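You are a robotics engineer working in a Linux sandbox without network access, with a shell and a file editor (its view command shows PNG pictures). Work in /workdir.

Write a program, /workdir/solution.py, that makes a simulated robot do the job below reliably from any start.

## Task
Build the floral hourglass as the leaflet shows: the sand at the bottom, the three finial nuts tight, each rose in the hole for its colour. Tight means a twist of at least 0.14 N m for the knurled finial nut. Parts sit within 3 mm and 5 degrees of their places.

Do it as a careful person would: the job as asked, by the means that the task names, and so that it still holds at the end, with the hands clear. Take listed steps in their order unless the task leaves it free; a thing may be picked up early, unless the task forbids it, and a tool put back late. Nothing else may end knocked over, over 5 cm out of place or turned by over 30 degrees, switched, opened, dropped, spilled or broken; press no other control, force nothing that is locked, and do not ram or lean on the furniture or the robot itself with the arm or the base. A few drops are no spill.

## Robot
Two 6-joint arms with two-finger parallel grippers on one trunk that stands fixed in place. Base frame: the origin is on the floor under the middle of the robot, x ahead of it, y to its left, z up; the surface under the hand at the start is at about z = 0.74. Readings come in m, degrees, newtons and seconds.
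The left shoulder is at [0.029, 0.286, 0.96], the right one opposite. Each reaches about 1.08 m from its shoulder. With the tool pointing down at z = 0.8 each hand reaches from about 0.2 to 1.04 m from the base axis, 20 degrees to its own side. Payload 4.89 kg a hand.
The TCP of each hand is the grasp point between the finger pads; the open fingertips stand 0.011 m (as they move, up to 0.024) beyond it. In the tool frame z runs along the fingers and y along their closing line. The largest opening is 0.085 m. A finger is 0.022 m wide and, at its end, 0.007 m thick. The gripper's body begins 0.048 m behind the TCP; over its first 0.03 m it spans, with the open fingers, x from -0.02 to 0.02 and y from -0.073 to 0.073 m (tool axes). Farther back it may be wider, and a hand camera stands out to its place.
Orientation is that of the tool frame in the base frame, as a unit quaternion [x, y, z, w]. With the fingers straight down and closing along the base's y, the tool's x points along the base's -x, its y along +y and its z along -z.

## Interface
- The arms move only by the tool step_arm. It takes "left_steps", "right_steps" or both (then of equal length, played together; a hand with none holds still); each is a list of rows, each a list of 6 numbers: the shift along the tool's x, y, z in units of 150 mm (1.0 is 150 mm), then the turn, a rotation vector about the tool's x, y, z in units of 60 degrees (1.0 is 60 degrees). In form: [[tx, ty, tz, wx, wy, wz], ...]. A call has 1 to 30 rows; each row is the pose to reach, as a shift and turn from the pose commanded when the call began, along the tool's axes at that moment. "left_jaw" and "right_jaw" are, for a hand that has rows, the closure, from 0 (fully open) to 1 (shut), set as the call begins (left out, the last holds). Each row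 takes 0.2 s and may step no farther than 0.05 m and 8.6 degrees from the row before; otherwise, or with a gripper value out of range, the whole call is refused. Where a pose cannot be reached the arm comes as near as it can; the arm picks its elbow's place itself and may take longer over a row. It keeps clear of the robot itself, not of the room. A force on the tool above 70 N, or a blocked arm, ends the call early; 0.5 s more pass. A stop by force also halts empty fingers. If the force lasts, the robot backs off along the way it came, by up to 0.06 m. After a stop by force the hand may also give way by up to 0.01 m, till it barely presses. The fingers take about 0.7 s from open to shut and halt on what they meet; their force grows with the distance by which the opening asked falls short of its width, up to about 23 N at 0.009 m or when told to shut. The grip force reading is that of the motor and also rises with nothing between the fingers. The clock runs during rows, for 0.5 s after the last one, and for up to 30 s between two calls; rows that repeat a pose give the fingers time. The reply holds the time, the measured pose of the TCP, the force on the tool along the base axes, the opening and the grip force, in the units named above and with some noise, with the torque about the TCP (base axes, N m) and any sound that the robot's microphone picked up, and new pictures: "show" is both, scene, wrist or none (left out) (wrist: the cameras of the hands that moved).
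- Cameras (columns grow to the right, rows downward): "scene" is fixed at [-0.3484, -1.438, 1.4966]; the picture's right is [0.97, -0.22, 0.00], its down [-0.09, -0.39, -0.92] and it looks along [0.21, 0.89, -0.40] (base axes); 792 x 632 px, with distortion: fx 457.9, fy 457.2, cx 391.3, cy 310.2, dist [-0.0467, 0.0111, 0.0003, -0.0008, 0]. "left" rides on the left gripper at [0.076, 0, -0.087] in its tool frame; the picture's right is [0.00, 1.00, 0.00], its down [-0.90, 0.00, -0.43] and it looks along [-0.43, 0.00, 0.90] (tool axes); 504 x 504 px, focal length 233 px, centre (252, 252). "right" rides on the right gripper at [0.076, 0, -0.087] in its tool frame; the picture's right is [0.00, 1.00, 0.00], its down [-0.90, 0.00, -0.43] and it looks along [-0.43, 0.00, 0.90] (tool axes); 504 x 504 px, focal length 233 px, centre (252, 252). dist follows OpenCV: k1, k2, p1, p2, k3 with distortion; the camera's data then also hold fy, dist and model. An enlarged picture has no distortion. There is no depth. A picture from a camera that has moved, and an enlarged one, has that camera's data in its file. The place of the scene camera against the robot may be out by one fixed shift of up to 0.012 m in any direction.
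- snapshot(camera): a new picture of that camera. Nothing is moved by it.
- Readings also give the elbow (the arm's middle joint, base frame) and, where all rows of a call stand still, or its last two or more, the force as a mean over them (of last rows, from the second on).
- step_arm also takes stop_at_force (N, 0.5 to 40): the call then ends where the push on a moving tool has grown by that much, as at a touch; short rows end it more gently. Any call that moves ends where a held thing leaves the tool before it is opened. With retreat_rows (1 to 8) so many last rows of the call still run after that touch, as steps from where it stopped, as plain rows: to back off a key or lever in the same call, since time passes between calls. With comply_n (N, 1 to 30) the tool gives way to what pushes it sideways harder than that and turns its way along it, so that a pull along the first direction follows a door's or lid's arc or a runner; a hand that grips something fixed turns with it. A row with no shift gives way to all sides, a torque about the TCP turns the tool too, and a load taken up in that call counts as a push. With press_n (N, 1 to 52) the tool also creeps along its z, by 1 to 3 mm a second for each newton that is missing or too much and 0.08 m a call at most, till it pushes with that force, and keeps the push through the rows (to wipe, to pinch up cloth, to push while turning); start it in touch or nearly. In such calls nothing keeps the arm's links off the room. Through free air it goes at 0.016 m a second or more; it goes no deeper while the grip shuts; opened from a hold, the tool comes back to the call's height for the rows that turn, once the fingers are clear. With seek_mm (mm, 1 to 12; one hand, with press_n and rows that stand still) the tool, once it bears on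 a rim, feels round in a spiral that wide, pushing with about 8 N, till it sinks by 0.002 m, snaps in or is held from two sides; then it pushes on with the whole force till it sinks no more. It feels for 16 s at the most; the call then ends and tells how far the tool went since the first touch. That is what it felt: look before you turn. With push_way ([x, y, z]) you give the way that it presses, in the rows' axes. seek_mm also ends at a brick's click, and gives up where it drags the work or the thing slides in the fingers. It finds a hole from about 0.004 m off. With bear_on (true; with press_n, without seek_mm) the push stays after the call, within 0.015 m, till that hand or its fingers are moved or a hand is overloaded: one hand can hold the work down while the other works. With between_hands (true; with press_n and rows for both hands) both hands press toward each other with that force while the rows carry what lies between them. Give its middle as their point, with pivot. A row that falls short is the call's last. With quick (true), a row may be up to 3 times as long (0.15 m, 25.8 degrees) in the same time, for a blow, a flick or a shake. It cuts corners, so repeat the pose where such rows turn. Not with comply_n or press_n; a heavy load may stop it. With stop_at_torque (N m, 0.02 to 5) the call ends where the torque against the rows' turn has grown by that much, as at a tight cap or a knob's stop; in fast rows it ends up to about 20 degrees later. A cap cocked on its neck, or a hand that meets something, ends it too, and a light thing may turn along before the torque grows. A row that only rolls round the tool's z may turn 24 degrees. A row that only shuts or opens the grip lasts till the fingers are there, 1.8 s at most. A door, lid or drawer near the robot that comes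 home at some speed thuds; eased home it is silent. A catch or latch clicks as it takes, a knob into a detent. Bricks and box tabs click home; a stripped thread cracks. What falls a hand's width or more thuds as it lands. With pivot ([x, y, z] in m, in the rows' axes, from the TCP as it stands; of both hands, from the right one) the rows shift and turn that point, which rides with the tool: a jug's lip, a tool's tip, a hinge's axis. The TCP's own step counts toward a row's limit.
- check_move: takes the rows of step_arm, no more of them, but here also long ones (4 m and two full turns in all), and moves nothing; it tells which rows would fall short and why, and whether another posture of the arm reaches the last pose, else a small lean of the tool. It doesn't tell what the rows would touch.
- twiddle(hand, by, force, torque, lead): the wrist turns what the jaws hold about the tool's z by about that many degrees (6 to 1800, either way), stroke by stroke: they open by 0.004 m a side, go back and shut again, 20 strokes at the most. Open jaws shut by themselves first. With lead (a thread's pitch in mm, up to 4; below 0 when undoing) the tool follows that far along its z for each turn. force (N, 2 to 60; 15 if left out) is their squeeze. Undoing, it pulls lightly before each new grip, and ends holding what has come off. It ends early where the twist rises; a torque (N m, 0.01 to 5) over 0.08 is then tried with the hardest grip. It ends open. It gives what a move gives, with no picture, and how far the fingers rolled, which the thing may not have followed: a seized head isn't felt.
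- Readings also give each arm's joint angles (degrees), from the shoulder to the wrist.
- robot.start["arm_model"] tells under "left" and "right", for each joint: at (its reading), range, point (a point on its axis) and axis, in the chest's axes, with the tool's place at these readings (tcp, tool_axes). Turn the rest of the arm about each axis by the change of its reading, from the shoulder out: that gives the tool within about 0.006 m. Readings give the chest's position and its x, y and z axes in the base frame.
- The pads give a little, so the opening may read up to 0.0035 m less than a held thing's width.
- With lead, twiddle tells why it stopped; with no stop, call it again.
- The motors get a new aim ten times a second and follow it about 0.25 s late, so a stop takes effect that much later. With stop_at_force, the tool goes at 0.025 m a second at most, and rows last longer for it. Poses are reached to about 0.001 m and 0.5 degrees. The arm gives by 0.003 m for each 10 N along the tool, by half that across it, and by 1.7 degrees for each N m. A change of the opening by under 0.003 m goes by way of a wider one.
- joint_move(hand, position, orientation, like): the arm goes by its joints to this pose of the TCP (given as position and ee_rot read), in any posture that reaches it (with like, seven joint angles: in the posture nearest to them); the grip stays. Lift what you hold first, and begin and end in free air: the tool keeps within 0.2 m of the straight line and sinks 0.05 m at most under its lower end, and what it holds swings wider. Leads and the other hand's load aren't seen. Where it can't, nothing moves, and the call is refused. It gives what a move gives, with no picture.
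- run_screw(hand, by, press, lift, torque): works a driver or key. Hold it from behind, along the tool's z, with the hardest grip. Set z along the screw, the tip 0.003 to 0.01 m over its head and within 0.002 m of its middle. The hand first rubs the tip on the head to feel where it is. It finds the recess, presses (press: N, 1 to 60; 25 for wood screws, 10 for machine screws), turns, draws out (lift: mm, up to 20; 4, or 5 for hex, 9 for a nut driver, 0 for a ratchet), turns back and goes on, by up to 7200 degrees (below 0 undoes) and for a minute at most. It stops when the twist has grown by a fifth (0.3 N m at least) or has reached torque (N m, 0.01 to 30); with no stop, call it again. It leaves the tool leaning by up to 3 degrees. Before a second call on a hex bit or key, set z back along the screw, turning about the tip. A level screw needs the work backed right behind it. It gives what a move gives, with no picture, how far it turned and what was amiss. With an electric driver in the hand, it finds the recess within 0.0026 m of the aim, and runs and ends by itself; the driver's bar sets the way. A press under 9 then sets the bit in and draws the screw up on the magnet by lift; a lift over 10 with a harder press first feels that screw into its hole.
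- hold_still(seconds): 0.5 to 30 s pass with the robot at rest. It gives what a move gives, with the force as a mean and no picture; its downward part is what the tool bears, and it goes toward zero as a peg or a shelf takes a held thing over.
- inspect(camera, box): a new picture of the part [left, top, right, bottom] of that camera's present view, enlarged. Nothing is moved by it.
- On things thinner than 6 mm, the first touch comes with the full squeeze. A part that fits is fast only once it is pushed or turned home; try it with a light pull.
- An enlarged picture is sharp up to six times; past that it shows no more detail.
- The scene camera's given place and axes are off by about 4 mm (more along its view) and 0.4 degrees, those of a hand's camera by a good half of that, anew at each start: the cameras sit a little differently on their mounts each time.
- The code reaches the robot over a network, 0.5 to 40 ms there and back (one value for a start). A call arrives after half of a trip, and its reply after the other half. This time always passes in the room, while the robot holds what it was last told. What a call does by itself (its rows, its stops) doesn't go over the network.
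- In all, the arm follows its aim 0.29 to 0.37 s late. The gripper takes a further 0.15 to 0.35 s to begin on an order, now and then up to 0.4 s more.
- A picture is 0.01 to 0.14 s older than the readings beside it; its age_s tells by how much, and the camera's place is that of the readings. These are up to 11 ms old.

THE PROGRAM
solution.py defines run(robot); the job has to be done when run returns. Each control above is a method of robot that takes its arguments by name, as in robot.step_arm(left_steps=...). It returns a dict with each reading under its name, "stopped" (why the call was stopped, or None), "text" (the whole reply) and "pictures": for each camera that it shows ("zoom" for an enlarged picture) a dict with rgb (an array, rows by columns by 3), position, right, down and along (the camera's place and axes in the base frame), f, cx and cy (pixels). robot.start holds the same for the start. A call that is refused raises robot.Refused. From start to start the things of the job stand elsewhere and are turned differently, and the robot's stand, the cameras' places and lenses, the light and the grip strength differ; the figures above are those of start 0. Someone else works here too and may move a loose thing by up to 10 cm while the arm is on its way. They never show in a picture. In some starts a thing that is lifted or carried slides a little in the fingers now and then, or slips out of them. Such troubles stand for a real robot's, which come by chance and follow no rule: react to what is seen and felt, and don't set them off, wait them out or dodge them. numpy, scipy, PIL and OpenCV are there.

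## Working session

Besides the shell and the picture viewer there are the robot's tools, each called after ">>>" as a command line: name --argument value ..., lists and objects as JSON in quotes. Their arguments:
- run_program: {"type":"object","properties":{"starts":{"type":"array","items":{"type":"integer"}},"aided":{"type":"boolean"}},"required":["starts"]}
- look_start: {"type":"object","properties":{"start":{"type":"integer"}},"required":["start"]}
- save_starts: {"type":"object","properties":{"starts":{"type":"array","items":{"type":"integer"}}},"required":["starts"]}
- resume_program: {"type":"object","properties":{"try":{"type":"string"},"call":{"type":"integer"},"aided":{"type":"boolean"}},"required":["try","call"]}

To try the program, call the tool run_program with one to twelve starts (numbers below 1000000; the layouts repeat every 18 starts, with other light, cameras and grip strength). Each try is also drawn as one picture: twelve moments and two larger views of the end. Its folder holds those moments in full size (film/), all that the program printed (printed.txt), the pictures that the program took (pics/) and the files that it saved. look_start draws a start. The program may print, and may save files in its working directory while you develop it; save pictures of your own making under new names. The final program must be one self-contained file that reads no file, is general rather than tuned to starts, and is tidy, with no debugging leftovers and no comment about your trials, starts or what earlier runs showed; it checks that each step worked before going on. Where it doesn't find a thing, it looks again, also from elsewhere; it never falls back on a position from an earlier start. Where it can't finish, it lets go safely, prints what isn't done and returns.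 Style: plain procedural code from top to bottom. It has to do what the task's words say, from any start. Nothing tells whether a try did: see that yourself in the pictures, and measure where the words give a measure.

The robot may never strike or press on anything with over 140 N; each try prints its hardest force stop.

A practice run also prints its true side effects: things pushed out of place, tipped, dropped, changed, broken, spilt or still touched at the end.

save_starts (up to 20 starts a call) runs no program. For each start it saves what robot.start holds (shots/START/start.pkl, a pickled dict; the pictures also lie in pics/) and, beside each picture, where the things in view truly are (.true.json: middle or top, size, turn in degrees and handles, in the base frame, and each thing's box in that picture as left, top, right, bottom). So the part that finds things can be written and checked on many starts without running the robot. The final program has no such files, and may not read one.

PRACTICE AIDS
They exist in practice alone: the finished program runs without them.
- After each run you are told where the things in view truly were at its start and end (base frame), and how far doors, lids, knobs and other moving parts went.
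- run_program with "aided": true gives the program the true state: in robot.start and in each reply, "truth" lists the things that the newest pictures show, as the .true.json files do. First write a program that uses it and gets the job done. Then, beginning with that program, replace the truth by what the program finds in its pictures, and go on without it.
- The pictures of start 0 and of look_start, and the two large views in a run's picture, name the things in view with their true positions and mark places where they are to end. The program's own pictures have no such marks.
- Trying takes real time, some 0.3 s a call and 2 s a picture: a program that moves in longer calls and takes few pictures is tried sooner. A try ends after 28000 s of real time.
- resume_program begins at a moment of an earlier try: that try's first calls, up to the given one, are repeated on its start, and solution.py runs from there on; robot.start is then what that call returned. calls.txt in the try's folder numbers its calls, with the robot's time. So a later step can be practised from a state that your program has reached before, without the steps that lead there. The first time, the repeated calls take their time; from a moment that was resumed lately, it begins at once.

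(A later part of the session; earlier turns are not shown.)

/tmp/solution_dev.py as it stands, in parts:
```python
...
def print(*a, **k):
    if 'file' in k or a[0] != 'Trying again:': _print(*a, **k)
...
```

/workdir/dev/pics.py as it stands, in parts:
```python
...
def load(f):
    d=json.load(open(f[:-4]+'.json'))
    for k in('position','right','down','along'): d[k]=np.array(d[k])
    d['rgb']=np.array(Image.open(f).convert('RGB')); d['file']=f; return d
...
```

>>> run_program --starts '[1008,2017,3009,4000,5009,6000,7012,8008,9017,10003,11000,12017]'

```text
start 1008: the program ran to its end; ended at 1288 s after 781 calls; force stops 0; side effects: none; picture: runs/027_start1008/film.png
truly, at the start (base frame, m): sand glass middle [0.853, 0.035, 0.786], turned 133.0 degrees; brass top cup middle [0.733, -0.25, 0.764], turned -90.0 degrees; fluted pillar sleeve middle [0.526, 0.169, 0.771], turned 177.0 degrees; fluted pillar sleeve middle [0.505, 0.27, 0.771], turned -62.0 degrees; large pearl bead middle [0.477, 0.045, 0.748], turned 52.0 degrees; fluted pillar sleeve middle [0.478, 0.162, 0.762], turned -20.0 degrees; fluted pillar sleeve middle [0.669, 0.141, 0.771], turned -13.0 degrees; large pearl bead middle [0.616, 0.392, 0.748], turned 71.0 degrees; fluted pillar sleeve middle [0.833, 0.118, 0.762], turned -72.0 degrees; fluted pillar sleeve middle [0.506, 0.402, 0.762], turned -80.0 degrees; large pearl bead middle [0.477, 0.11, 0.748], turned -132.0 degrees; marble top plate middle [0.718, 0.265, 0.775], turned -90.0 degrees; pink silk rose head middle [0.658, -0.393, 0.76], turned 40.0 degrees; cream silk rose head middle [0.768, -0.142, 0.761], turned -123.0 degrees; pink silk rose head middle [0.587, -0.462, 0.757], turned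 -178.0 degrees; cream silk rose head middle [0.8, -0.419, 0.756], turned -70.0 degrees
truly, at the end (base frame, m): sand glass middle [0.678, -0.05, 0.825], turned 180.0 degrees; fluted pillar sleeve middle [0.721, -0.05, 0.857], turned -161.0 degrees; fluted pillar sleeve middle [0.656, -0.088, 0.857], turned -169.0 degrees; large pearl bead middle [0.656, -0.012, 0.826], turned 20.0 degrees; fluted pillar sleeve middle [0.656, -0.012, 0.857], turned -65.0 degrees; fluted pillar sleeve middle [0.656, -0.088, 0.795], turned 18.0 degrees; large pearl bead middle [0.722, -0.05, 0.826], turned -41.0 degrees; fluted pillar sleeve middle [0.721, -0.05, 0.795], turned -67.0 degrees; fluted pillar sleeve middle [0.655, -0.012, 0.795], turned -90.0 degrees; large pearl bead middle [0.656, -0.088, 0.826], turned -77.0 degrees; marble top plate middle [0.678, -0.05, 0.894], turned -90.0 degrees; pink silk rose head middle [0.696, 0.055, 0.777], turned 13.0 degrees; cream silk rose head middle [0.648, 0.034, 0.777], turned 0.0 degrees; pink silk rose head middle [0.647, -0.135, 0.777], turned -62.0 degrees; cream silk rose head middle [0.696, -0.156, 0.777], turned -45.0 degrees; orange silk rose head middle [0.678, -0.051, 0.912], turned -89.0 degrees
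The hourglass is built.

start 2017: the program ran to its end; ended at 1260 s after 802 calls; force stops 0; side effects: none; picture: runs/027_start2017/film.png
truly, at the start (base frame, m): sand glass middle [0.845, 0.139, 0.791], turned -91.0 degrees; brass top cup middle [0.733, -0.25, 0.764], turned -90.0 degrees; fluted pillar sleeve middle [0.479, 0.34, 0.762], turned 13.0 degrees; fluted pillar sleeve middle [0.644, 0.168, 0.771], turned 84.0 degrees; large pearl bead middle [0.512, 0.101, 0.757], turned 75.0 degrees; fluted pillar sleeve middle [0.468, 0.247, 0.762], turned -63.0 degrees; fluted pillar sleeve middle [0.583, 0.062, 0.771], turned -152.0 degrees; large pearl bead middle [0.467, 0.049, 0.748], turned 33.0 degrees; fluted pillar sleeve middle [0.573, 0.153, 0.771], turned -45.0 degrees; fluted pillar sleeve middle [0.462, 0.185, 0.762], turned 52.0 degrees; large pearl bead middle [0.484, -0.005, 0.748], turned -6.0 degrees; marble top plate middle [0.718, 0.265, 0.775], turned -90.0 degrees; pink silk rose head middle [0.749, -0.418, 0.773], turned 46.0 degrees; cream silk rose head middle [0.624, -0.373, 0.76], turned 95.0 degrees; pink silk rose head middle [0.548, -0.435, 0.76], turned -36.0 degrees; cream silk rose head middle [0.708, -0.479, 0.752], turned -84.0 degrees
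truly, at the end (base frame, m): sand glass middle [0.679, -0.051, 0.825], turned -94.0 degrees; fluted pillar sleeve middle [0.656, -0.088, 0.857], turned -104.0 degrees; fluted pillar sleeve middle [0.722, -0.05, 0.857], turned 83.0 degrees; large pearl bead middle [0.656, -0.013, 0.826], turned 26.0 degrees; fluted pillar sleeve middle [0.656, -0.012, 0.857], turned -108.0 degrees; fluted pillar sleeve middle [0.722, -0.05, 0.795], turned -174.0 degrees; large pearl bead middle [0.723, -0.051, 0.826], turned 43.0 degrees; fluted pillar sleeve middle [0.656, -0.089, 0.795], turned -127.0 degrees; fluted pillar sleeve middle [0.657, -0.012, 0.795], turned 7.0 degrees; large pearl bead middle [0.656, -0.089, 0.826], turned 67.0 degrees; marble top plate middle [0.677, -0.05, 0.894], turned -90.0 degrees; pink silk rose head middle [0.648, -0.135, 0.777], turned 146.0 degrees; cream silk rose head middle [0.696, -0.155, 0.777], turned 72.0 degrees; pink silk rose head middle [0.696, 0.054, 0.777], turned -164.0 degrees; cream silk rose head middle [0.647, 0.034, 0.777], turned 88.0 degrees; orange silk rose head middle [0.678, -0.051, 0.912], turned -102.0 degrees
The hourglass is built.

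start 3009: the program ran to its end; ended at 1298 s after 817 calls; force stops 0; side effects: none; picture: runs/027_start3009/film.png
truly, at the start (base frame, m): sand glass middle [0.58, 0.147, 0.801], turned -172.0 degrees; brass top cup middle [0.533, -0.25, 0.764], turned -90.0 degrees; fluted pillar sleeve middle [0.318, 0.159, 0.771], turned 107.0 degrees; fluted pillar sleeve middle [0.332, 0.225, 0.771], turned 25.0 degrees; large pearl bead middle [0.581, 0.057, 0.757], turned -152.0 degrees; fluted pillar sleeve middle [0.285, 0.302, 0.762], turned 60.0 degrees; fluted pillar sleeve middle [0.36, 0.353, 0.771], turned 159.0 degrees; fluted pillar sleeve middle [0.439, 0.442, 0.762], turned 158.0 degrees; fluted pillar sleeve middle [0.368, -0.009, 0.771], turned -114.0 degrees; large pearl bead middle [0.329, -0.291, 0.757], turned -3.0 degrees; marble top plate middle [0.518, 0.265, 0.775], turned -90.0 degrees; pink silk rose head middle [0.379, -0.049, 0.76], turned -178.0 degrees; cream silk rose head middle [0.404, -0.275, 0.761], turned -73.0 degrees; pink silk rose head middle [0.573, -0.332, 0.76], turned 91.0 degrees; cream silk rose head middle [0.505, -0.512, 0.752], turned 15.0 degrees; orange silk rose head middle [0.415, -0.469, 0.756], turned 4.0 degrees
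truly, at the end (base frame, m): sand glass middle [0.477, -0.051, 0.825], turned -172.0 degrees; fluted pillar sleeve middle [0.455, -0.089, 0.795], turned -6.0 degrees; fluted pillar sleeve middle [0.455, -0.012, 0.795], turned -31.0 degrees; large pearl bead middle [0.456, -0.012, 0.826], turned 167.0 degrees; fluted pillar sleeve middle [0.456, -0.012, 0.857], turned -175.0 degrees; fluted pillar sleeve middle [0.456, -0.088, 0.857], turned 21.0 degrees; large pearl bead middle [0.456, -0.089, 0.826], turned -6.0 degrees; fluted pillar sleeve middle [0.521, -0.05, 0.795], turned -69.0 degrees; fluted pillar sleeve middle [0.522, -0.051, 0.857], turned -39.0 degrees; large pearl bead middle [0.521, -0.051, 0.826], turned 5.0 degrees; marble top plate middle [0.477, -0.05, 0.894], turned -91.0 degrees; pink silk rose head middle [0.496, 0.055, 0.777], turned 115.0 degrees; cream silk rose head middle [0.447, 0.035, 0.777], turned -35.0 degrees; pink silk rose head middle [0.447, -0.136, 0.777], turned 45.0 degrees; cream silk rose head middle [0.496, -0.155, 0.777], turned 0.0 degrees; orange silk rose head middle [0.478, -0.051, 0.912], turned 161.0 degrees
The hourglass is built.

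start 4000: the program ran to its end; ended at 1148 s after 747 calls; force stops 0; side effects: none; picture: runs/027_start4000/film.png
truly, at the start (base frame, m): sand glass middle [0.617, 0.154, 0.801], turned -179.0 degrees; brass top cup middle [0.733, -0.25, 0.764], turned -90.0 degrees; fluted pillar sleeve middle [0.574, 0.283, 0.771], turned -56.0 degrees; fluted pillar sleeve middle [0.588, 0.027, 0.771], turned 100.0 degrees; large pearl bead middle [0.835, 0.312, 0.748], turned -95.0 degrees; fluted pillar sleeve middle [0.474, 0.116, 0.746], turned 100.0 degrees; fluted pillar sleeve middle [0.81, 0.01, 0.762], turned 107.0 degrees; large pearl bead middle [0.677, 0.179, 0.757], turned 139.0 degrees; fluted pillar sleeve middle [0.584, 0.093, 0.771], turned 165.0 degrees; fluted pillar sleeve middle [0.55, 0.048, 0.771], turned 67.0 degrees; large pearl bead middle [0.515, -0.264, 0.757], turned 42.0 degrees; marble top plate middle [0.718, 0.265, 0.775], turned -90.0 degrees; pink silk rose head middle [0.51, -0.47, 0.752], turned -84.0 degrees; cream silk rose head middle [0.801, -0.151, 0.756], turned -54.0 degrees; pink silk rose head middle [0.725, -0.4, 0.76], turned -57.0 degrees; cream silk rose head middle [0.801, -0.365, 0.756], turned -39.0 degrees
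truly, at the end (base frame, m): sand glass middle [0.679, -0.05, 0.825], turned -179.0 degrees; fluted pillar sleeve middle [0.722, -0.05, 0.795], turned -78.0 degrees; fluted pillar sleeve middle [0.656, -0.012, 0.795], turned 58.0 degrees; large pearl bead middle [0.656, -0.013, 0.826], turned -160.0 degrees; fluted pillar sleeve middle [0.656, -0.089, 0.857], turned 98.0 degrees; fluted pillar sleeve middle [0.656, -0.012, 0.857], turned 51.0 degrees; large pearl bead middle [0.722, -0.05, 0.826], turned 153.0 degrees; fluted pillar sleeve middle [0.656, -0.088, 0.795], turned -165.0 degrees; fluted pillar sleeve middle [0.723, -0.05, 0.857], turned 68.0 degrees; large pearl bead middle [0.656, -0.089, 0.826], turned 90.0 degrees; marble top plate middle [0.678, -0.05, 0.894], turned -90.0 degrees; pink silk rose head middle [0.696, 0.055, 0.777], turned -7.0 degrees; cream silk rose head middle [0.648, 0.034, 0.777], turned -90.0 degrees; pink silk rose head middle [0.649, -0.136, 0.777], turned -1.0 degrees; cream silk rose head middle [0.697, -0.156, 0.777], turned 60.0 degrees; orange silk rose head middle [0.679, -0.051, 0.912], turned 165.0 degrees
The hourglass is built.

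start 5009: the program ran to its end; ended at 1307 s after 808 calls; force stops 0; side effects: none; picture: runs/027_start5009/film.png
truly, at the start (base frame, m): sand glass middle [0.849, 0.112, 0.795], turned -155.0 degrees; brass top cup middle [0.733, -0.25, 0.764], turned -90.0 degrees; fluted pillar sleeve middle [0.668, 0.379, 0.762], turned 107.0 degrees; fluted pillar sleeve middle [0.589, 0.053, 0.771], turned 15.0 degrees; large pearl bead middle [0.461, -0.146, 0.748], turned -128.0 degrees; fluted pillar sleeve middle [0.558, 0.386, 0.762], turned 65.0 degrees; fluted pillar sleeve middle [0.503, 0.156, 0.771], turned -64.0 degrees; large pearl bead middle [0.878, 0.193, 0.748], turned -88.0 degrees; fluted pillar sleeve middle [0.504, 0.092, 0.771], turned 55.0 degrees; fluted pillar sleeve middle [0.466, 0.363, 0.762], turned 121.0 degrees; large pearl bead middle [0.511, 0.308, 0.757], turned -66.0 degrees; marble top plate middle [0.718, 0.265, 0.775], turned -90.0 degrees; pink silk rose head middle [0.892, -0.36, 0.751], turned -119.0 degrees; cream silk rose head middle [0.471, -0.434, 0.764], turned 75.0 degrees; pink silk rose head middle [0.521, -0.298, 0.761], turned -172.0 degrees; cream silk rose head middle [0.81, -0.106, 0.751], turned 143.0 degrees
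truly, at the end (base frame, m): sand glass middle [0.678, -0.05, 0.825], turned -159.0 degrees; fluted pillar sleeve middle [0.723, -0.051, 0.857], turned -19.0 degrees; fluted pillar sleeve middle [0.656, -0.012, 0.795], turned -44.0 degrees; large pearl bead middle [0.722, -0.05, 0.826], turned -151.0 degrees; fluted pillar sleeve middle [0.656, -0.088, 0.795], turned -29.0 degrees; fluted pillar sleeve middle [0.656, -0.089, 0.857], turned -168.0 degrees; large pearl bead middle [0.657, -0.012, 0.826], turned -134.0 degrees; fluted pillar sleeve middle [0.656, -0.013, 0.857], turned 5.0 degrees; fluted pillar sleeve middle [0.722, -0.05, 0.795], turned 138.0 degrees; large pearl bead middle [0.656, -0.089, 0.826], turned -24.0 degrees; marble top plate middle [0.678, -0.05, 0.894], turned -90.0 degrees; pink silk rose head middle [0.696, 0.055, 0.777], turned 45.0 degrees; cream silk rose head middle [0.696, -0.156, 0.777], turned 142.0 degrees; pink silk rose head middle [0.648, -0.136, 0.777], turned -148.0 degrees; cream silk rose head middle [0.648, 0.035, 0.777], turned 73.0 degrees; orange silk rose head middle [0.677, -0.05, 0.912], turned 135.0 degrees
The hourglass is built.

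start 6000: the program ran to its end; ended at 1169 s after 725 calls; force stops 0; side effects: none; picture: runs/027_start6000/film.png
truly, at the start (base frame, m): sand glass middle [0.759, 0.161, 0.801], turned -13.0 degrees; brass top cup middle [0.733, -0.25, 0.764], turned -90.0 degrees; fluted pillar sleeve middle [0.78, 0.099, 0.771], turned -157.0 degrees; fluted pillar sleeve middle [0.827, 0.162, 0.762], turned 88.0 degrees; large pearl bead middle [0.774, -0.088, 0.757], turned -19.0 degrees; fluted pillar sleeve middle [0.677, 0.18, 0.771], turned -126.0 degrees; fluted pillar sleeve middle [0.819, 0.018, 0.762], turned -110.0 degrees; large pearl bead middle [0.585, 0.2, 0.757], turned -120.0 degrees; fluted pillar sleeve middle [0.473, 0.322, 0.746], turned 89.0 degrees; fluted pillar sleeve middle [0.716, 0.389, 0.762], turned 158.0 degrees; large pearl bead middle [0.484, 0.101, 0.748], turned 85.0 degrees; marble top plate middle [0.718, 0.265, 0.775], turned -90.0 degrees; pink silk rose head middle [0.578, -0.486, 0.751], turned 145.0 degrees; cream silk rose head middle [0.571, -0.414, 0.76], turned -61.0 degrees; pink silk rose head middle [0.776, -0.352, 0.76], turned 56.0 degrees; cream silk rose head middle [0.811, -0.512, 0.751], turned -124.0 degrees
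truly, at the end (base frame, m): sand glass middle [0.678, -0.05, 0.825], turned -73.0 degrees; fluted pillar sleeve middle [0.656, -0.012, 0.857], turned 140.0 degrees; fluted pillar sleeve middle [0.656, -0.088, 0.795], turned 144.0 degrees; large pearl bead middle [0.656, -0.012, 0.826], turned 23.0 degrees; fluted pillar sleeve middle [0.723, -0.05, 0.795], turned -113.0 degrees; fluted pillar sleeve middle [0.722, -0.05, 0.857], turned -110.0 degrees; large pearl bead middle [0.722, -0.05, 0.826], turned -113.0 degrees; fluted pillar sleeve middle [0.656, -0.088, 0.857], turned 100.0 degrees; fluted pillar sleeve middle [0.656, -0.012, 0.795], turned 161.0 degrees; large pearl bead middle [0.656, -0.088, 0.826], turned 136.0 degrees; marble top plate middle [0.677, -0.05, 0.894], turned -90.0 degrees; pink silk rose head middle [0.696, 0.056, 0.777], turned -76.0 degrees; cream silk rose head middle [0.697, -0.155, 0.777], turned 76.0 degrees; pink silk rose head middle [0.648, -0.136, 0.777], turned -61.0 degrees; cream silk rose head middle [0.648, 0.036, 0.777], turned -57.0 degrees; orange silk rose head middle [0.678, -0.05, 0.912], turned 109.0 degrees
The hourglass is built.

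start 7012: the program ran to its end; ended at 1307 s after 846 calls; force stops 0; side effects: none; picture: runs/027_start7012/film.png
truly, at the start (base frame, m): sand glass middle [0.579, 0.134, 0.801], turned 81.0 degrees; brass top cup middle [0.533, -0.25, 0.764], turned -90.0 degrees; fluted pillar sleeve middle [0.426, 0.181, 0.771], turned -164.0 degrees; fluted pillar sleeve middle [0.461, 0.383, 0.746], turned -1.0 degrees; large pearl bead middle [0.267, -0.207, 0.748], turned 77.0 degrees; fluted pillar sleeve middle [0.309, -0.043, 0.771], turned -77.0 degrees; large pearl bead middle [0.496, 0.132, 0.757], turned -124.0 degrees; fluted pillar sleeve middle [0.64, 0.157, 0.762], turned 69.0 degrees; marble top plate middle [0.518, 0.265, 0.775], turned -90.0 degrees; pink silk rose head middle [0.585, -0.279, 0.773], turned 37.0 degrees; cream silk rose head middle [0.355, -0.28, 0.76], turned -53.0 degrees; pink silk rose head middle [0.405, -0.296, 0.76], turned -140.0 degrees; cream silk rose head middle [0.339, -0.454, 0.757], turned 26.0 degrees; orange silk rose head middle [0.582, -0.438, 0.76], turned 105.0 degrees; knurled finial nut middle [0.267, -0.145, 0.751], turned 25.0 degrees; knurled finial nut middle [0.333, -0.162, 0.76], turned 105.0 degrees
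truly, at the end (base frame, m): sand glass middle [0.478, -0.049, 0.825], turned 81.0 degrees; fluted pillar sleeve middle [0.456, -0.088, 0.795], turned 83.0 degrees; fluted pillar sleeve middle [0.455, -0.088, 0.857], turned -128.0 degrees; large pearl bead middle [0.456, -0.012, 0.826], turned -142.0 degrees; fluted pillar sleeve middle [0.456, -0.012, 0.857], turned -128.0 degrees; fluted pillar sleeve middle [0.521, -0.05, 0.857], turned -27.0 degrees; large pearl bead middle [0.521, -0.05, 0.826], turned -108.0 degrees; fluted pillar sleeve middle [0.522, -0.05, 0.795], turned 45.0 degrees; fluted pillar sleeve middle [0.455, -0.012, 0.795], turned 7.0 degrees; large pearl bead middle [0.456, -0.088, 0.826], turned 29.0 degrees; marble top plate middle [0.478, -0.05, 0.894], turned -90.0 degrees; pink silk rose head middle [0.448, -0.135, 0.777], turned 165.0 degrees; cream silk rose head middle [0.496, -0.156, 0.777], turned 13.0 degrees; pink silk rose head middle [0.496, 0.055, 0.777], turned -103.0 degrees; cream silk rose head middle [0.448, 0.035, 0.777], turned -119.0 degrees; orange silk rose head middle [0.478, -0.05, 0.912], turned -180.0 degrees
Trying again: there is no room to put the sleeve as it is held
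The hourglass is built.

start 8008: the program ran to its end; ended at 1279 s after 812 calls; force stops 0; side effects: none; picture: runs/027_start8008/film.png
truly, at the start (base frame, m): sand glass middle [0.663, 0.154, 0.801], turned 162.0 degrees; brass top cup middle [0.733, -0.25, 0.764], turned -90.0 degrees; fluted pillar sleeve middle [0.826, 0.24, 0.762], turned -160.0 degrees; fluted pillar sleeve middle [0.685, 0.388, 0.762], turned -50.0 degrees; large pearl bead middle [0.468, 0.231, 0.748], turned -54.0 degrees; fluted pillar sleeve middle [0.568, 0.352, 0.771], turned -2.0 degrees; fluted pillar sleeve middle [0.472, 0.335, 0.762], turned 141.0 degrees; large pearl bead middle [0.81, -0.14, 0.748], turned -175.0 degrees; fluted pillar sleeve middle [0.557, -0.09, 0.771], turned 52.0 degrees; fluted pillar sleeve middle [0.821, 0.179, 0.746], turned -91.0 degrees; large pearl bead middle [0.614, 0.248, 0.757], turned -101.0 degrees; marble top plate middle [0.718, 0.265, 0.775], turned -90.0 degrees; pink silk rose head middle [0.488, -0.403, 0.751], turned -150.0 degrees; cream silk rose head middle [0.71, -0.369, 0.76], turned -152.0 degrees; pink silk rose head middle [0.63, -0.322, 0.76], turned -79.0 degrees; cream silk rose head middle [0.743, -0.504, 0.751], turned -5.0 degrees
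truly, at the end (base frame, m): sand glass middle [0.679, -0.049, 0.825], turned 162.0 degrees; fluted pillar sleeve middle [0.656, -0.011, 0.795], turned 142.0 degrees; fluted pillar sleeve middle [0.656, -0.087, 0.795], turned -95.0 degrees; large pearl bead middle [0.722, -0.049, 0.826], turned -32.0 degrees; fluted pillar sleeve middle [0.656, -0.011, 0.857], turned -45.0 degrees; fluted pillar sleeve middle [0.723, -0.049, 0.857], turned 157.0 degrees; large pearl bead middle [0.656, -0.011, 0.826], turned 113.0 degrees; fluted pillar sleeve middle [0.722, -0.048, 0.795], turned 63.0 degrees; fluted pillar sleeve middle [0.657, -0.087, 0.857], turned -142.0 degrees; large pearl bead middle [0.656, -0.087, 0.826], turned -148.0 degrees; marble top plate middle [0.678, -0.049, 0.894], turned -90.0 degrees; pink silk rose head middle [0.648, -0.134, 0.777], turned 150.0 degrees; cream silk rose head middle [0.695, -0.154, 0.777], turned -94.0 degrees; pink silk rose head middle [0.696, 0.056, 0.777], turned -161.0 degrees; cream silk rose head middle [0.648, 0.036, 0.777], turned 15.0 degrees; orange silk rose head middle [0.678, -0.049, 0.912], turned 83.0 degrees
The hourglass is built.

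start 9017: the program ran to its end; ended at 1391 s after 902 calls; force stops 0; side effects: none; picture: runs/027_start9017/film.png
truly, at the start (base frame, m): sand glass middle [0.737, 0.137, 0.801], turned -144.0 degrees; brass top cup middle [0.683, -0.25, 0.764], turned -90.0 degrees; fluted pillar sleeve middle [0.531, 0.323, 0.771], turned 33.0 degrees; fluted pillar sleeve middle [0.422, 0.087, 0.746], turned -94.0 degrees; large pearl bead middle [0.49, -0.019, 0.757], turned -166.0 degrees; fluted pillar sleeve middle [0.479, 0.221, 0.771], turned 110.0 degrees; fluted pillar sleeve middle [0.431, 0.311, 0.762], turned -155.0 degrees; large pearl bead middle [0.492, 0.387, 0.748], turned 115.0 degrees; fluted pillar sleeve middle [0.53, 0.214, 0.771], turned 9.0 degrees; fluted pillar sleeve middle [0.596, 0.184, 0.771], turned 5.0 degrees; large pearl bead middle [0.535, -0.142, 0.757], turned -70.0 degrees; marble top plate middle [0.668, 0.265, 0.775], turned -90.0 degrees; pink silk rose head middle [0.605, -0.499, 0.752], turned 5.0 degrees; cream silk rose head middle [0.462, -0.394, 0.759], turned -96.0 degrees; pink silk rose head middle [0.423, -0.099, 0.751], turned -2.0 degrees; cream silk rose head middle [0.757, -0.385, 0.756], turned -93.0 degrees
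truly, at the end (base frame, m): sand glass middle [0.628, -0.049, 0.825], turned 156.0 degrees; fluted pillar sleeve middle [0.672, -0.049, 0.795], turned 8.0 degrees; fluted pillar sleeve middle [0.605, -0.087, 0.857], turned -37.0 degrees; large pearl bead middle [0.672, -0.049, 0.826], turned -136.0 degrees; fluted pillar sleeve middle [0.672, -0.05, 0.857], turned 122.0 degrees; fluted pillar sleeve middle [0.606, -0.011, 0.857], turned 159.0 degrees; large pearl bead middle [0.606, -0.011, 0.826], turned 133.0 degrees; fluted pillar sleeve middle [0.606, -0.011, 0.795], turned -29.0 degrees; fluted pillar sleeve middle [0.607, -0.088, 0.795], turned 82.0 degrees; large pearl bead middle [0.606, -0.088, 0.826], turned -86.0 degrees; marble top plate middle [0.629, -0.049, 0.894], turned -90.0 degrees; pink silk rose head middle [0.646, 0.056, 0.777], turned 100.0 degrees; cream silk rose head middle [0.646, -0.155, 0.777], turned -74.0 degrees; pink silk rose head middle [0.598, -0.135, 0.777], turned -15.0 degrees; cream silk rose head middle [0.598, 0.036, 0.777], turned -150.0 degrees; orange silk rose head middle [0.628, -0.049, 0.912], turned 18.0 degrees
Trying again: the fingers missed the bead
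Trying again: the bead is not where it was
The hourglass is built.

start 10003: the program ran to its end; ended at 1118 s after 744 calls; force stops 0; side effects: none; picture: runs/027_start10003/film.png
truly, at the start (base frame, m): sand glass middle [0.855, 0.016, 0.79], turned 72.0 degrees; brass top cup middle [0.733, -0.25, 0.764], turned -90.0 degrees; fluted pillar sleeve middle [0.487, 0.381, 0.762], turned -160.0 degrees; fluted pillar sleeve middle [0.566, 0.145, 0.771], turned 9.0 degrees; large pearl bead middle [0.618, 0.16, 0.757], turned -29.0 degrees; fluted pillar sleeve middle [0.528, 0.39, 0.762], turned -176.0 degrees; fluted pillar sleeve middle [0.805, 0.134, 0.762], turned -148.0 degrees; large pearl bead middle [0.505, -0.126, 0.757], turned 91.0 degrees; fluted pillar sleeve middle [0.632, 0.293, 0.771], turned 167.0 degrees; fluted pillar sleeve middle [0.469, 0.214, 0.762], turned 47.0 degrees; large pearl bead middle [0.812, -0.162, 0.748], turned 1.0 degrees; marble top plate middle [0.718, 0.265, 0.775], turned -90.0 degrees; pink silk rose head middle [0.649, -0.28, 0.76], turned 60.0 degrees; cream silk rose head middle [0.562, -0.465, 0.756], turned -24.0 degrees; pink silk rose head middle [0.802, -0.276, 0.756], turned 149.0 degrees; cream silk rose head middle [0.721, -0.445, 0.76], turned -15.0 degrees
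truly, at the end (base frame, m): sand glass middle [0.678, -0.05, 0.825], turned -40.0 degrees; fluted pillar sleeve middle [0.721, -0.05, 0.857], turned 79.0 degrees; fluted pillar sleeve middle [0.656, -0.089, 0.795], turned 94.0 degrees; large pearl bead middle [0.722, -0.05, 0.826], turned -45.0 degrees; fluted pillar sleeve middle [0.722, -0.05, 0.795], turned -2.0 degrees; fluted pillar sleeve middle [0.656, -0.088, 0.857], turned -89.0 degrees; large pearl bead middle [0.656, -0.089, 0.826], turned 130.0 degrees; fluted pillar sleeve middle [0.656, -0.012, 0.857], turned 103.0 degrees; fluted pillar sleeve middle [0.657, -0.012, 0.795], turned -5.0 degrees; large pearl bead middle [0.656, -0.012, 0.826], turned -61.0 degrees; marble top plate middle [0.678, -0.05, 0.894], turned -90.0 degrees; pink silk rose head middle [0.696, 0.055, 0.777], turned -105.0 degrees; cream silk rose head middle [0.648, 0.035, 0.777], turned 30.0 degrees; pink silk rose head middle [0.648, -0.136, 0.777], turned 179.0 degrees; cream silk rose head middle [0.696, -0.155, 0.777], turned 122.0 degrees; orange silk rose head middle [0.678, -0.051, 0.912], turned -104.0 degrees
The hourglass is built.

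start 11000: the program ran to its end; ended at 1260 s after 819 calls; force stops 0; side effects: none; picture: runs/027_start11000/film.png
truly, at the start (base frame, m): sand glass middle [0.851, 0.033, 0.794], turned -155.0 degrees; brass top cup middle [0.733, -0.25, 0.764], turned -90.0 degrees; fluted pillar sleeve middle [0.7, 0.382, 0.762], turned -149.0 degrees; fluted pillar sleeve middle [0.643, 0.122, 0.771], turned -110.0 degrees; large pearl bead middle [0.462, 0.237, 0.748], turned -27.0 degrees; fluted pillar sleeve middle [0.539, 0.011, 0.771], turned -77.0 degrees; fluted pillar sleeve middle [0.626, 0.386, 0.762], turned -20.0 degrees; large pearl bead middle [0.485, 0.322, 0.748], turned 65.0 degrees; fluted pillar sleeve middle [0.483, 0.192, 0.762], turned 60.0 degrees; fluted pillar sleeve middle [0.712, 0.156, 0.771], turned -134.0 degrees; large pearl bead middle [0.547, -0.034, 0.757], turned 151.0 degrees; marble top plate middle [0.718, 0.265, 0.775], turned -90.0 degrees; pink silk rose head middle [0.742, -0.346, 0.76], turned -35.0 degrees; cream silk rose head middle [0.489, -0.087, 0.751], turned -102.0 degrees; pink silk rose head middle [0.465, -0.342, 0.75], turned -40.0 degrees; cream silk rose head middle [0.642, -0.471, 0.756], turned -134.0 degrees
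truly, at the end (base frame, m): sand glass middle [0.678, -0.049, 0.825], turned 140.0 degrees; fluted pillar sleeve middle [0.722, -0.05, 0.857], turned 114.0 degrees; fluted pillar sleeve middle [0.656, -0.012, 0.795], turned -126.0 degrees; large pearl bead middle [0.656, -0.012, 0.826], turned -69.0 degrees; fluted pillar sleeve middle [0.655, -0.088, 0.857], turned -16.0 degrees; fluted pillar sleeve middle [0.656, -0.088, 0.795], turned -86.0 degrees; large pearl bead middle [0.656, -0.088, 0.826], turned 135.0 degrees; fluted pillar sleeve middle [0.656, -0.013, 0.857], turned 12.0 degrees; fluted pillar sleeve middle [0.722, -0.05, 0.795], turned -132.0 degrees; large pearl bead middle [0.722, -0.05, 0.826], turned 177.0 degrees; marble top plate middle [0.679, -0.05, 0.894], turned -90.0 degrees; pink silk rose head middle [0.648, -0.135, 0.777], turned -60.0 degrees; cream silk rose head middle [0.696, -0.156, 0.777], turned -121.0 degrees; pink silk rose head middle [0.696, 0.055, 0.777], turned 101.0 degrees; cream silk rose head middle [0.648, 0.035, 0.777], turned -87.0 degrees; orange silk rose head middle [0.679, -0.05, 0.912], turned -153.0 degrees
The hourglass is built.

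start 12017: the program ran to its end; ended at 1392 s after 859 calls; force stops 0; side effects: none; picture: runs/027_start12017/film.png
truly, at the start (base frame, m): sand glass middle [0.858, 0.059, 0.789], turned 135.0 degrees; brass top cup middle [0.733, -0.25, 0.764], turned -90.0 degrees; fluted pillar sleeve middle [0.669, 0.131, 0.771], turned 162.0 degrees; fluted pillar sleeve middle [0.601, 0.271, 0.771], turned -10.0 degrees; large pearl bead middle [0.793, 0.124, 0.757], turned -137.0 degrees; fluted pillar sleeve middle [0.479, 0.025, 0.762], turned -150.0 degrees; fluted pillar sleeve middle [0.463, 0.129, 0.762], turned 33.0 degrees; large pearl bead middle [0.51, 0.355, 0.757], turned -167.0 degrees; fluted pillar sleeve middle [0.629, 0.382, 0.762], turned -4.0 degrees; fluted pillar sleeve middle [0.737, 0.355, 0.771], turned -76.0 degrees; large pearl bead middle [0.62, 0.171, 0.757], turned -52.0 degrees; marble top plate middle [0.718, 0.265, 0.775], turned -90.0 degrees; pink silk rose head middle [0.643, -0.407, 0.761], turned -47.0 degrees; cream silk rose head middle [0.628, -0.495, 0.752], turned -44.0 degrees; pink silk rose head middle [0.786, -0.434, 0.773], turned -46.0 degrees; cream silk rose head middle [0.635, -0.265, 0.761], turned -70.0 degrees
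truly, at the end (base frame, m): sand glass middle [0.679, -0.05, 0.825], turned 154.0 degrees; fluted pillar sleeve middle [0.722, -0.051, 0.795], turned 176.0 degrees; fluted pillar sleeve middle [0.657, -0.013, 0.857], turned -76.0 degrees; large pearl bead middle [0.656, -0.012, 0.826], turned 147.0 degrees; fluted pillar sleeve middle [0.722, -0.051, 0.857], turned -136.0 degrees; fluted pillar sleeve middle [0.656, -0.012, 0.795], turned -6.0 degrees; large pearl bead middle [0.656, -0.089, 0.826], turned 107.0 degrees; fluted pillar sleeve middle [0.656, -0.088, 0.795], turned -36.0 degrees; fluted pillar sleeve middle [0.656, -0.088, 0.857], turned -138.0 degrees; large pearl bead middle [0.722, -0.05, 0.826], turned -48.0 degrees; marble top plate middle [0.678, -0.05, 0.894], turned -90.0 degrees; pink silk rose head middle [0.696, 0.055, 0.777], turned 37.0 degrees; cream silk rose head middle [0.696, -0.156, 0.777], turned -37.0 degrees; pink silk rose head middle [0.648, -0.135, 0.777], turned 20.0 degrees; cream silk rose head middle [0.648, 0.034, 0.777], turned 58.0 degrees; orange silk rose head middle [0.678, -0.05, 0.912], turned 162.0 degrees
The hourglass is built.
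```

```bash
cd /workdir; ls runs/027_start1008; ls runs/027_start1008/film | tail -5; ls runs/027_start1008/pics | tail -6; ls runs/027_start1008/pics | wc -l; grep -i "twiddle" runs/027_start1008/calls.txt | cut -c1-330 | head -5; cmp solution.py /tmp/final_a.py && echo same
```

```text
calls.txt
film
film.png
pics
printed.txt
solution.py
07_604s.png
08_794s.png
09_987s.png
10_1153s.png
11_1288s.png
827_zoom.json
827_zoom.png
837_zoom.json
837_zoom.png
838_zoom.json
838_zoom.png
502
455 679.2 s twiddle
456 696.5 s twiddle
508 828.0 s twiddle
581 970.8 s twiddle
same
```

View /workdir/runs/027_start9017/film.png

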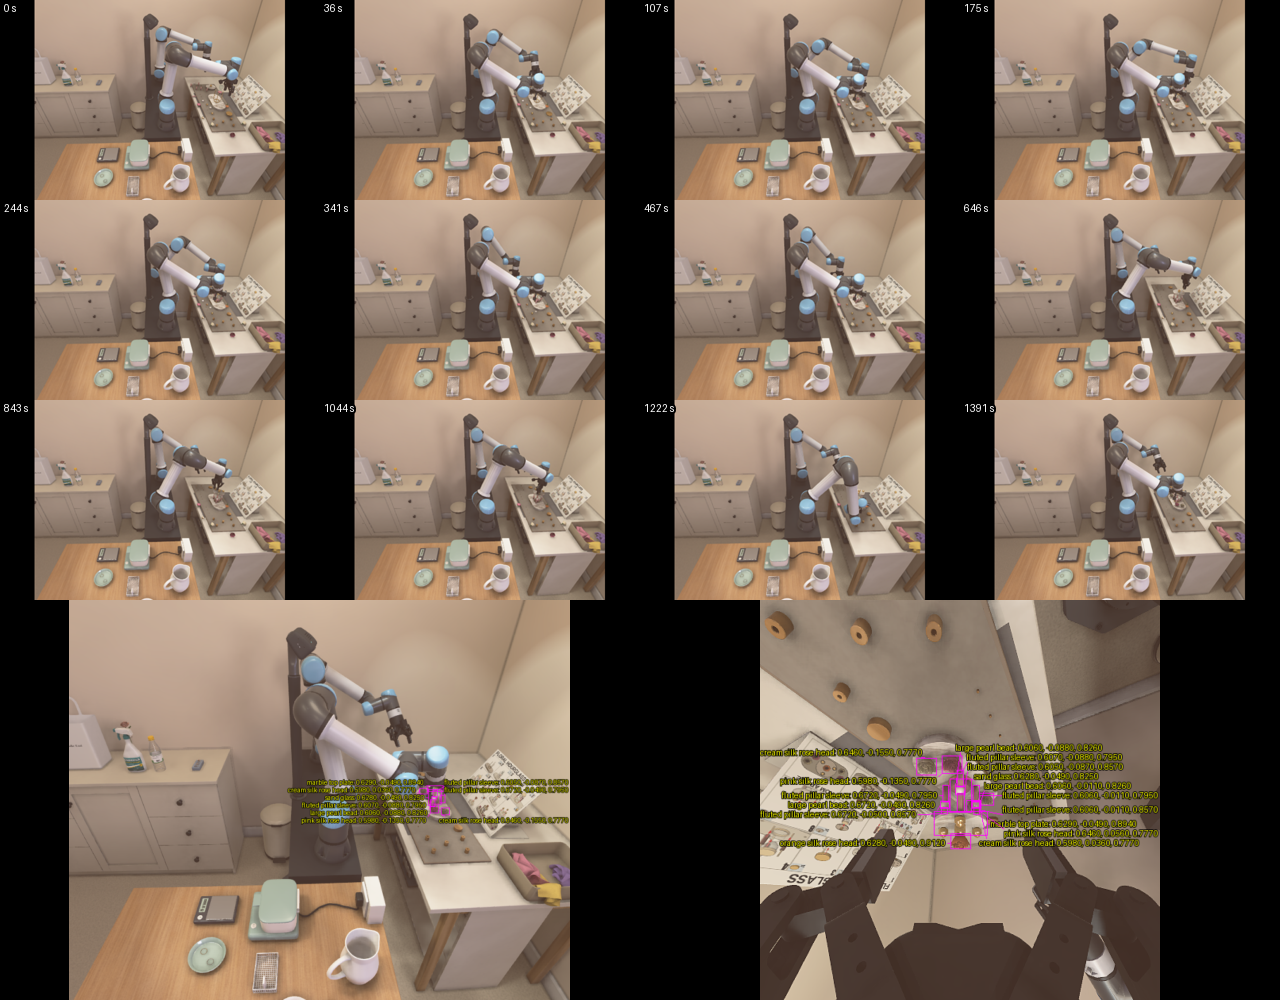

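```bash
cd /workdir && cat runs/027_start1008/pics/838_zoom.json | tr -d ' \n' | cut -c1-500; echo; cat > /tmp/e.py <<'E'
import glob,json,cv2,numpy as np
S={1008:678,2017:678,3009:478,4000:678,5009:678,6000:678,7012:478,8008:678,9017:628,10003:678,11000:678,12017:678}
tiles=[]
for s,x in S.items():
    fs=sorted(glob.glob(f'/workdir/runs/027_start{s}/pics/*.json'),key=lambda f:int(f.split('/')[-1].split('_')[0]))[-4:-2]
    f=max(fs,key=lambda f:abs(json.load(open(f))['position'][1]+.05)); j=json.load(open(f)); im=cv2.imread(f[:-4]+'png')
    M=np.array([j['right'],j['down'],j['along']]); l=M@(np.array([x/1000,-.05,.84])-j['position'])
    u,v=j['cx']+j['f']*l[0]/l[2],j['cy']+j['f']*l[1]/l[2]; r=j['f']*.1/l[2]
    g=np.linspace(r,-r,380); t=cv2.remap(im,np.float32(np.dstack(np.meshgrid(g+u,g+v))),None,cv2.INTER_CUBIC)
    cv2.putText(t,str(s),(4,20),0,.7,(255,255,255),2); tiles.append(t)
cv2.imwrite('/workdir/m.png',np.vstack([np.hstack(tiles[k:k+4]) for k in (0,4,8)]))
E
python3 /tmp/e.py; for d in runs/027_*; do echo -n "$(grep -c twiddle $d/calls.txt) "; done
```

```text
{"position":[0.5543,-0.0513,0.9693],"right":[-0.004,0.9999,0.0101],"down":[0.1174,-0.0096,0.993],"along":[0.993,0.0052,-0.1174],"f":706.9,"cx":258.1,"cy":479.7,"age_s":0.036}

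3 4 3 4 3 3 4 6 3 3 10 3 
```

View /workdir/m.png

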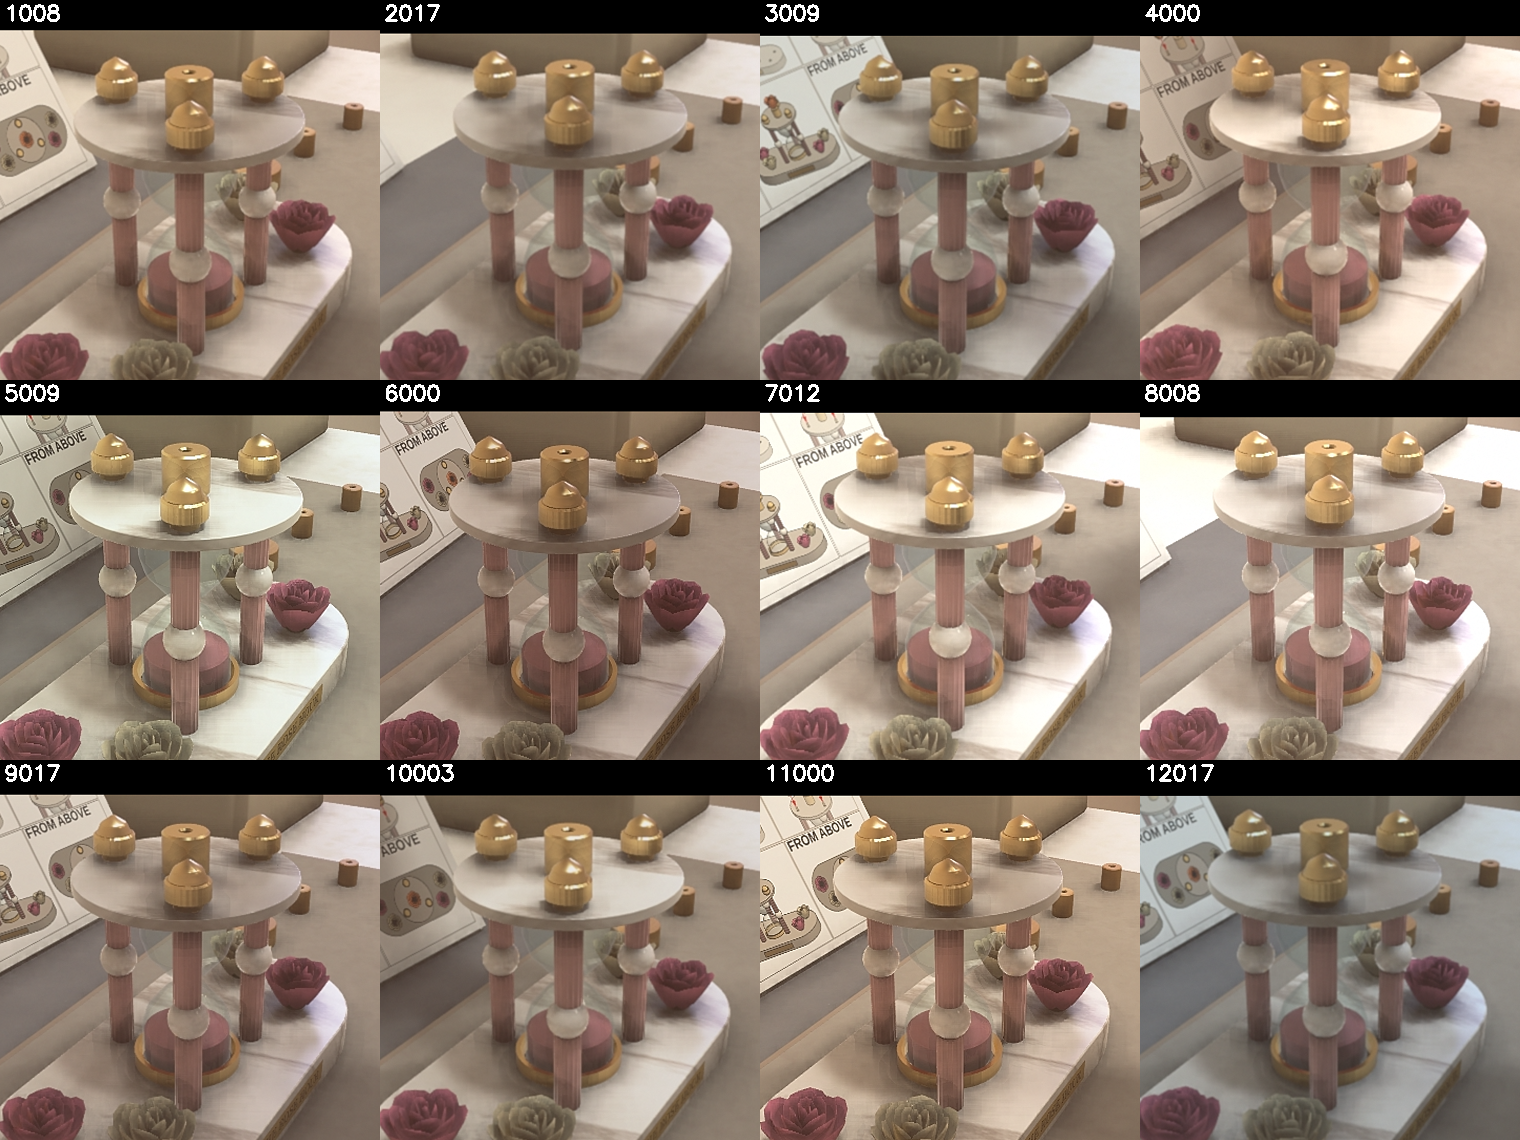

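```bash
cd /workdir && export OMP_NUM_THREADS=1 OPENBLAS_NUM_THREADS=1; for s in 8008 5009; do grep twiddle runs/027_start$s/calls.txt | awk '{printf "%s@%s ",$1,$2}'; echo; done; python3 dev/sum.py $(cd runs; ls -d 025_* 024_*) | grep " nut" | sed 's/.* th/th/' | cut -c1-130 | awk '{print}' | sort | awk 'length>62' | head -20; grep -h "torque asked" runs/02[045]_*/log.txt | grep "  twiddle" | awk '{print $3}' | sort -n | sed -n '1p;$p'; grep -h "torque asked" runs/025_start79/log.txt | head -1 | cut -c1-400
```

```text
497@726.3 552@828.1 553@830.2 554@832.4 555@834.6 556@836.7 557@838.9 558@841.0 570@879.0 629@1006.2 
523@728.9 571@846.7 572@875.8 584@909.0 636@1039.0 637@1056.1 
-2.26
2.22
 687.0       . 463 r 0 {'hand': 'right', 'by': 360, 'torque': 0.2, 'lead': 0.8} [772.  -50.6 917.3] F [-0.1, 0.3, 0.8] Tz 0.0 gap 31.8 j7 -2.0 the twist at the wrist rose to the torque asked for ('fingers rolled', 0.0) ('strokes', 2)
```

```bash
cd /workdir && sed -n '538,574p' runs/027_start8008/calls.txt | tr '\n' ';'; cat > solution.py <<'E'
def run(robot):
    r = robot.start
    print(r.get("stopped"), [(k, v) for k, v in r.items() if not k.startswith(("left", "right", "chest", "text", "pictures", "arm_model", "truth", "stopped"))])
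    h = min(("left", "right"), key=lambda h: abs(r[h + "_position"][1] + 0.05))
    def show(tag, r): print(tag, h, r[h + "_position"], r[h + "_wrist_force"], r[h + "_wrist_torque"], r[h + "_finger_gap"], r[h + "_joint angles"][-1], (r.get("stopped") or "")[:110])
    show("start", r)
    still = [[0] * 6]
    show("shut", robot.step_arm(**{h + "_steps": still * 6, h + "_jaw": 1}))
    show("turn", robot.step_arm(**{h + "_steps": [[0, 0, 0, 0, 0, k / 60] for k in range(1, 21)]}, stop_at_torque=0.15))
E
```

```text
538 788.5 s step_arm;539 792.1 s step_arm;540 793.4 s step_arm;541 797.3 s step_arm;542 799.5 s step_arm;543 803.3 s step_arm;544 805.0 s step_arm;545 808.8 s step_arm;546 811.1 s step_arm;547 814.7 s step_arm;548 816.0 s step_arm;549 819.9 s step_arm;550 822.1 s step_arm;551 825.6 s step_arm;552 828.1 s twiddle;553 830.2 s twiddle;554 832.4 s twiddle;555 834.6 s twiddle;556 836.7 s twiddle;557 838.9 s twiddle;558 841.0 s twiddle;559 842.5 s step_arm;560 844.0 s step_arm;561 844.0 s inspect;562 844.0 s inspect;563 849.3 s step_arm;564 855.4 s step_arm;565 858.9 s step_arm;566 860.4 s step_arm;567 861.4 s step_arm;568 863.9 s step_arm;569 866.8 s step_arm;570 879.0 s twiddle;571 880.5 s step_arm;572 881.9 s step_arm;573 882.0 s inspect;574 882.0 s inspect;
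```

>>> resume_program --try "027_start8008" --call 553

```text
start 8008: the program ran to its end; ended at 837 s after 2 calls; force stops 0; side effects: none; picture: runs/028_start8008/film.png
truly, at the start (base frame, m): sand glass middle [0.663, 0.154, 0.801], turned 162.0 degrees; brass top cup middle [0.733, -0.25, 0.764], turned -90.0 degrees; fluted pillar sleeve middle [0.826, 0.24, 0.762], turned -160.0 degrees; fluted pillar sleeve middle [0.685, 0.388, 0.762], turned -50.0 degrees; large pearl bead middle [0.468, 0.231, 0.748], turned -54.0 degrees; fluted pillar sleeve middle [0.568, 0.352, 0.771], turned -2.0 degrees; fluted pillar sleeve middle [0.472, 0.335, 0.762], turned 141.0 degrees; large pearl bead middle [0.81, -0.14, 0.748], turned -175.0 degrees; fluted pillar sleeve middle [0.557, -0.09, 0.771], turned 52.0 degrees; fluted pillar sleeve middle [0.821, 0.179, 0.746], turned -91.0 degrees; large pearl bead middle [0.614, 0.248, 0.757], turned -101.0 degrees; marble top plate middle [0.718, 0.265, 0.775], turned -90.0 degrees; pink silk rose head middle [0.488, -0.403, 0.751], turned -150.0 degrees; cream silk rose head middle [0.71, -0.369, 0.76], turned -152.0 degrees; pink silk rose head middle [0.63, -0.322, 0.76], turned -79.0 degrees; cream silk rose head middle [0.743, -0.504, 0.751], turned -5.0 degrees
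truly, at the end (base frame, m): sand glass middle [0.679, -0.05, 0.825], turned 162.0 degrees; brass top cup middle [0.679, -0.05, 0.875], turned -83.0 degrees; fluted pillar sleeve middle [0.656, -0.011, 0.795], turned 142.0 degrees; fluted pillar sleeve middle [0.656, -0.087, 0.795], turned -95.0 degrees; large pearl bead middle [0.723, -0.049, 0.826], turned -32.0 degrees; fluted pillar sleeve middle [0.657, -0.011, 0.857], turned -45.0 degrees; fluted pillar sleeve middle [0.723, -0.05, 0.857], turned 157.0 degrees; large pearl bead middle [0.656, -0.012, 0.826], turned 113.0 degrees; fluted pillar sleeve middle [0.722, -0.049, 0.795], turned 63.0 degrees; fluted pillar sleeve middle [0.657, -0.088, 0.857], turned -142.0 degrees; large pearl bead middle [0.656, -0.087, 0.826], turned -148.0 degrees; marble top plate middle [0.679, -0.049, 0.894], turned -90.0 degrees; pink silk rose head middle [0.488, -0.403, 0.751], turned -150.0 degrees; cream silk rose head middle [0.71, -0.369, 0.76], turned -152.0 degrees; pink silk rose head middle [0.63, -0.322, 0.76], turned -79.0 degrees; cream silk rose head middle [0.743, -0.504, 0.751], turned -5.0 degrees
the jaws are shut, and hold nothing [('clock', 830.2), ('fingers rolled', 0.0), ('strokes', 0)]
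start right [0.6556, -0.012, 0.9331] [0.0, 0.5, 0.0] [-0.01, -0.02, -0.01] 0.0 125.8 the jaws are shut, and hold nothing
shut right [0.6556, -0.012, 0.9331] [-0.7, -0.5, -0.4] [0.02, -0.04, 0.0] 0.0 125.8 
turn right [0.6551, -0.0119, 0.9331] [-0.4, 0.0, 0.3] [0.04, 0.01, 0.0] 0.0 146.0
```

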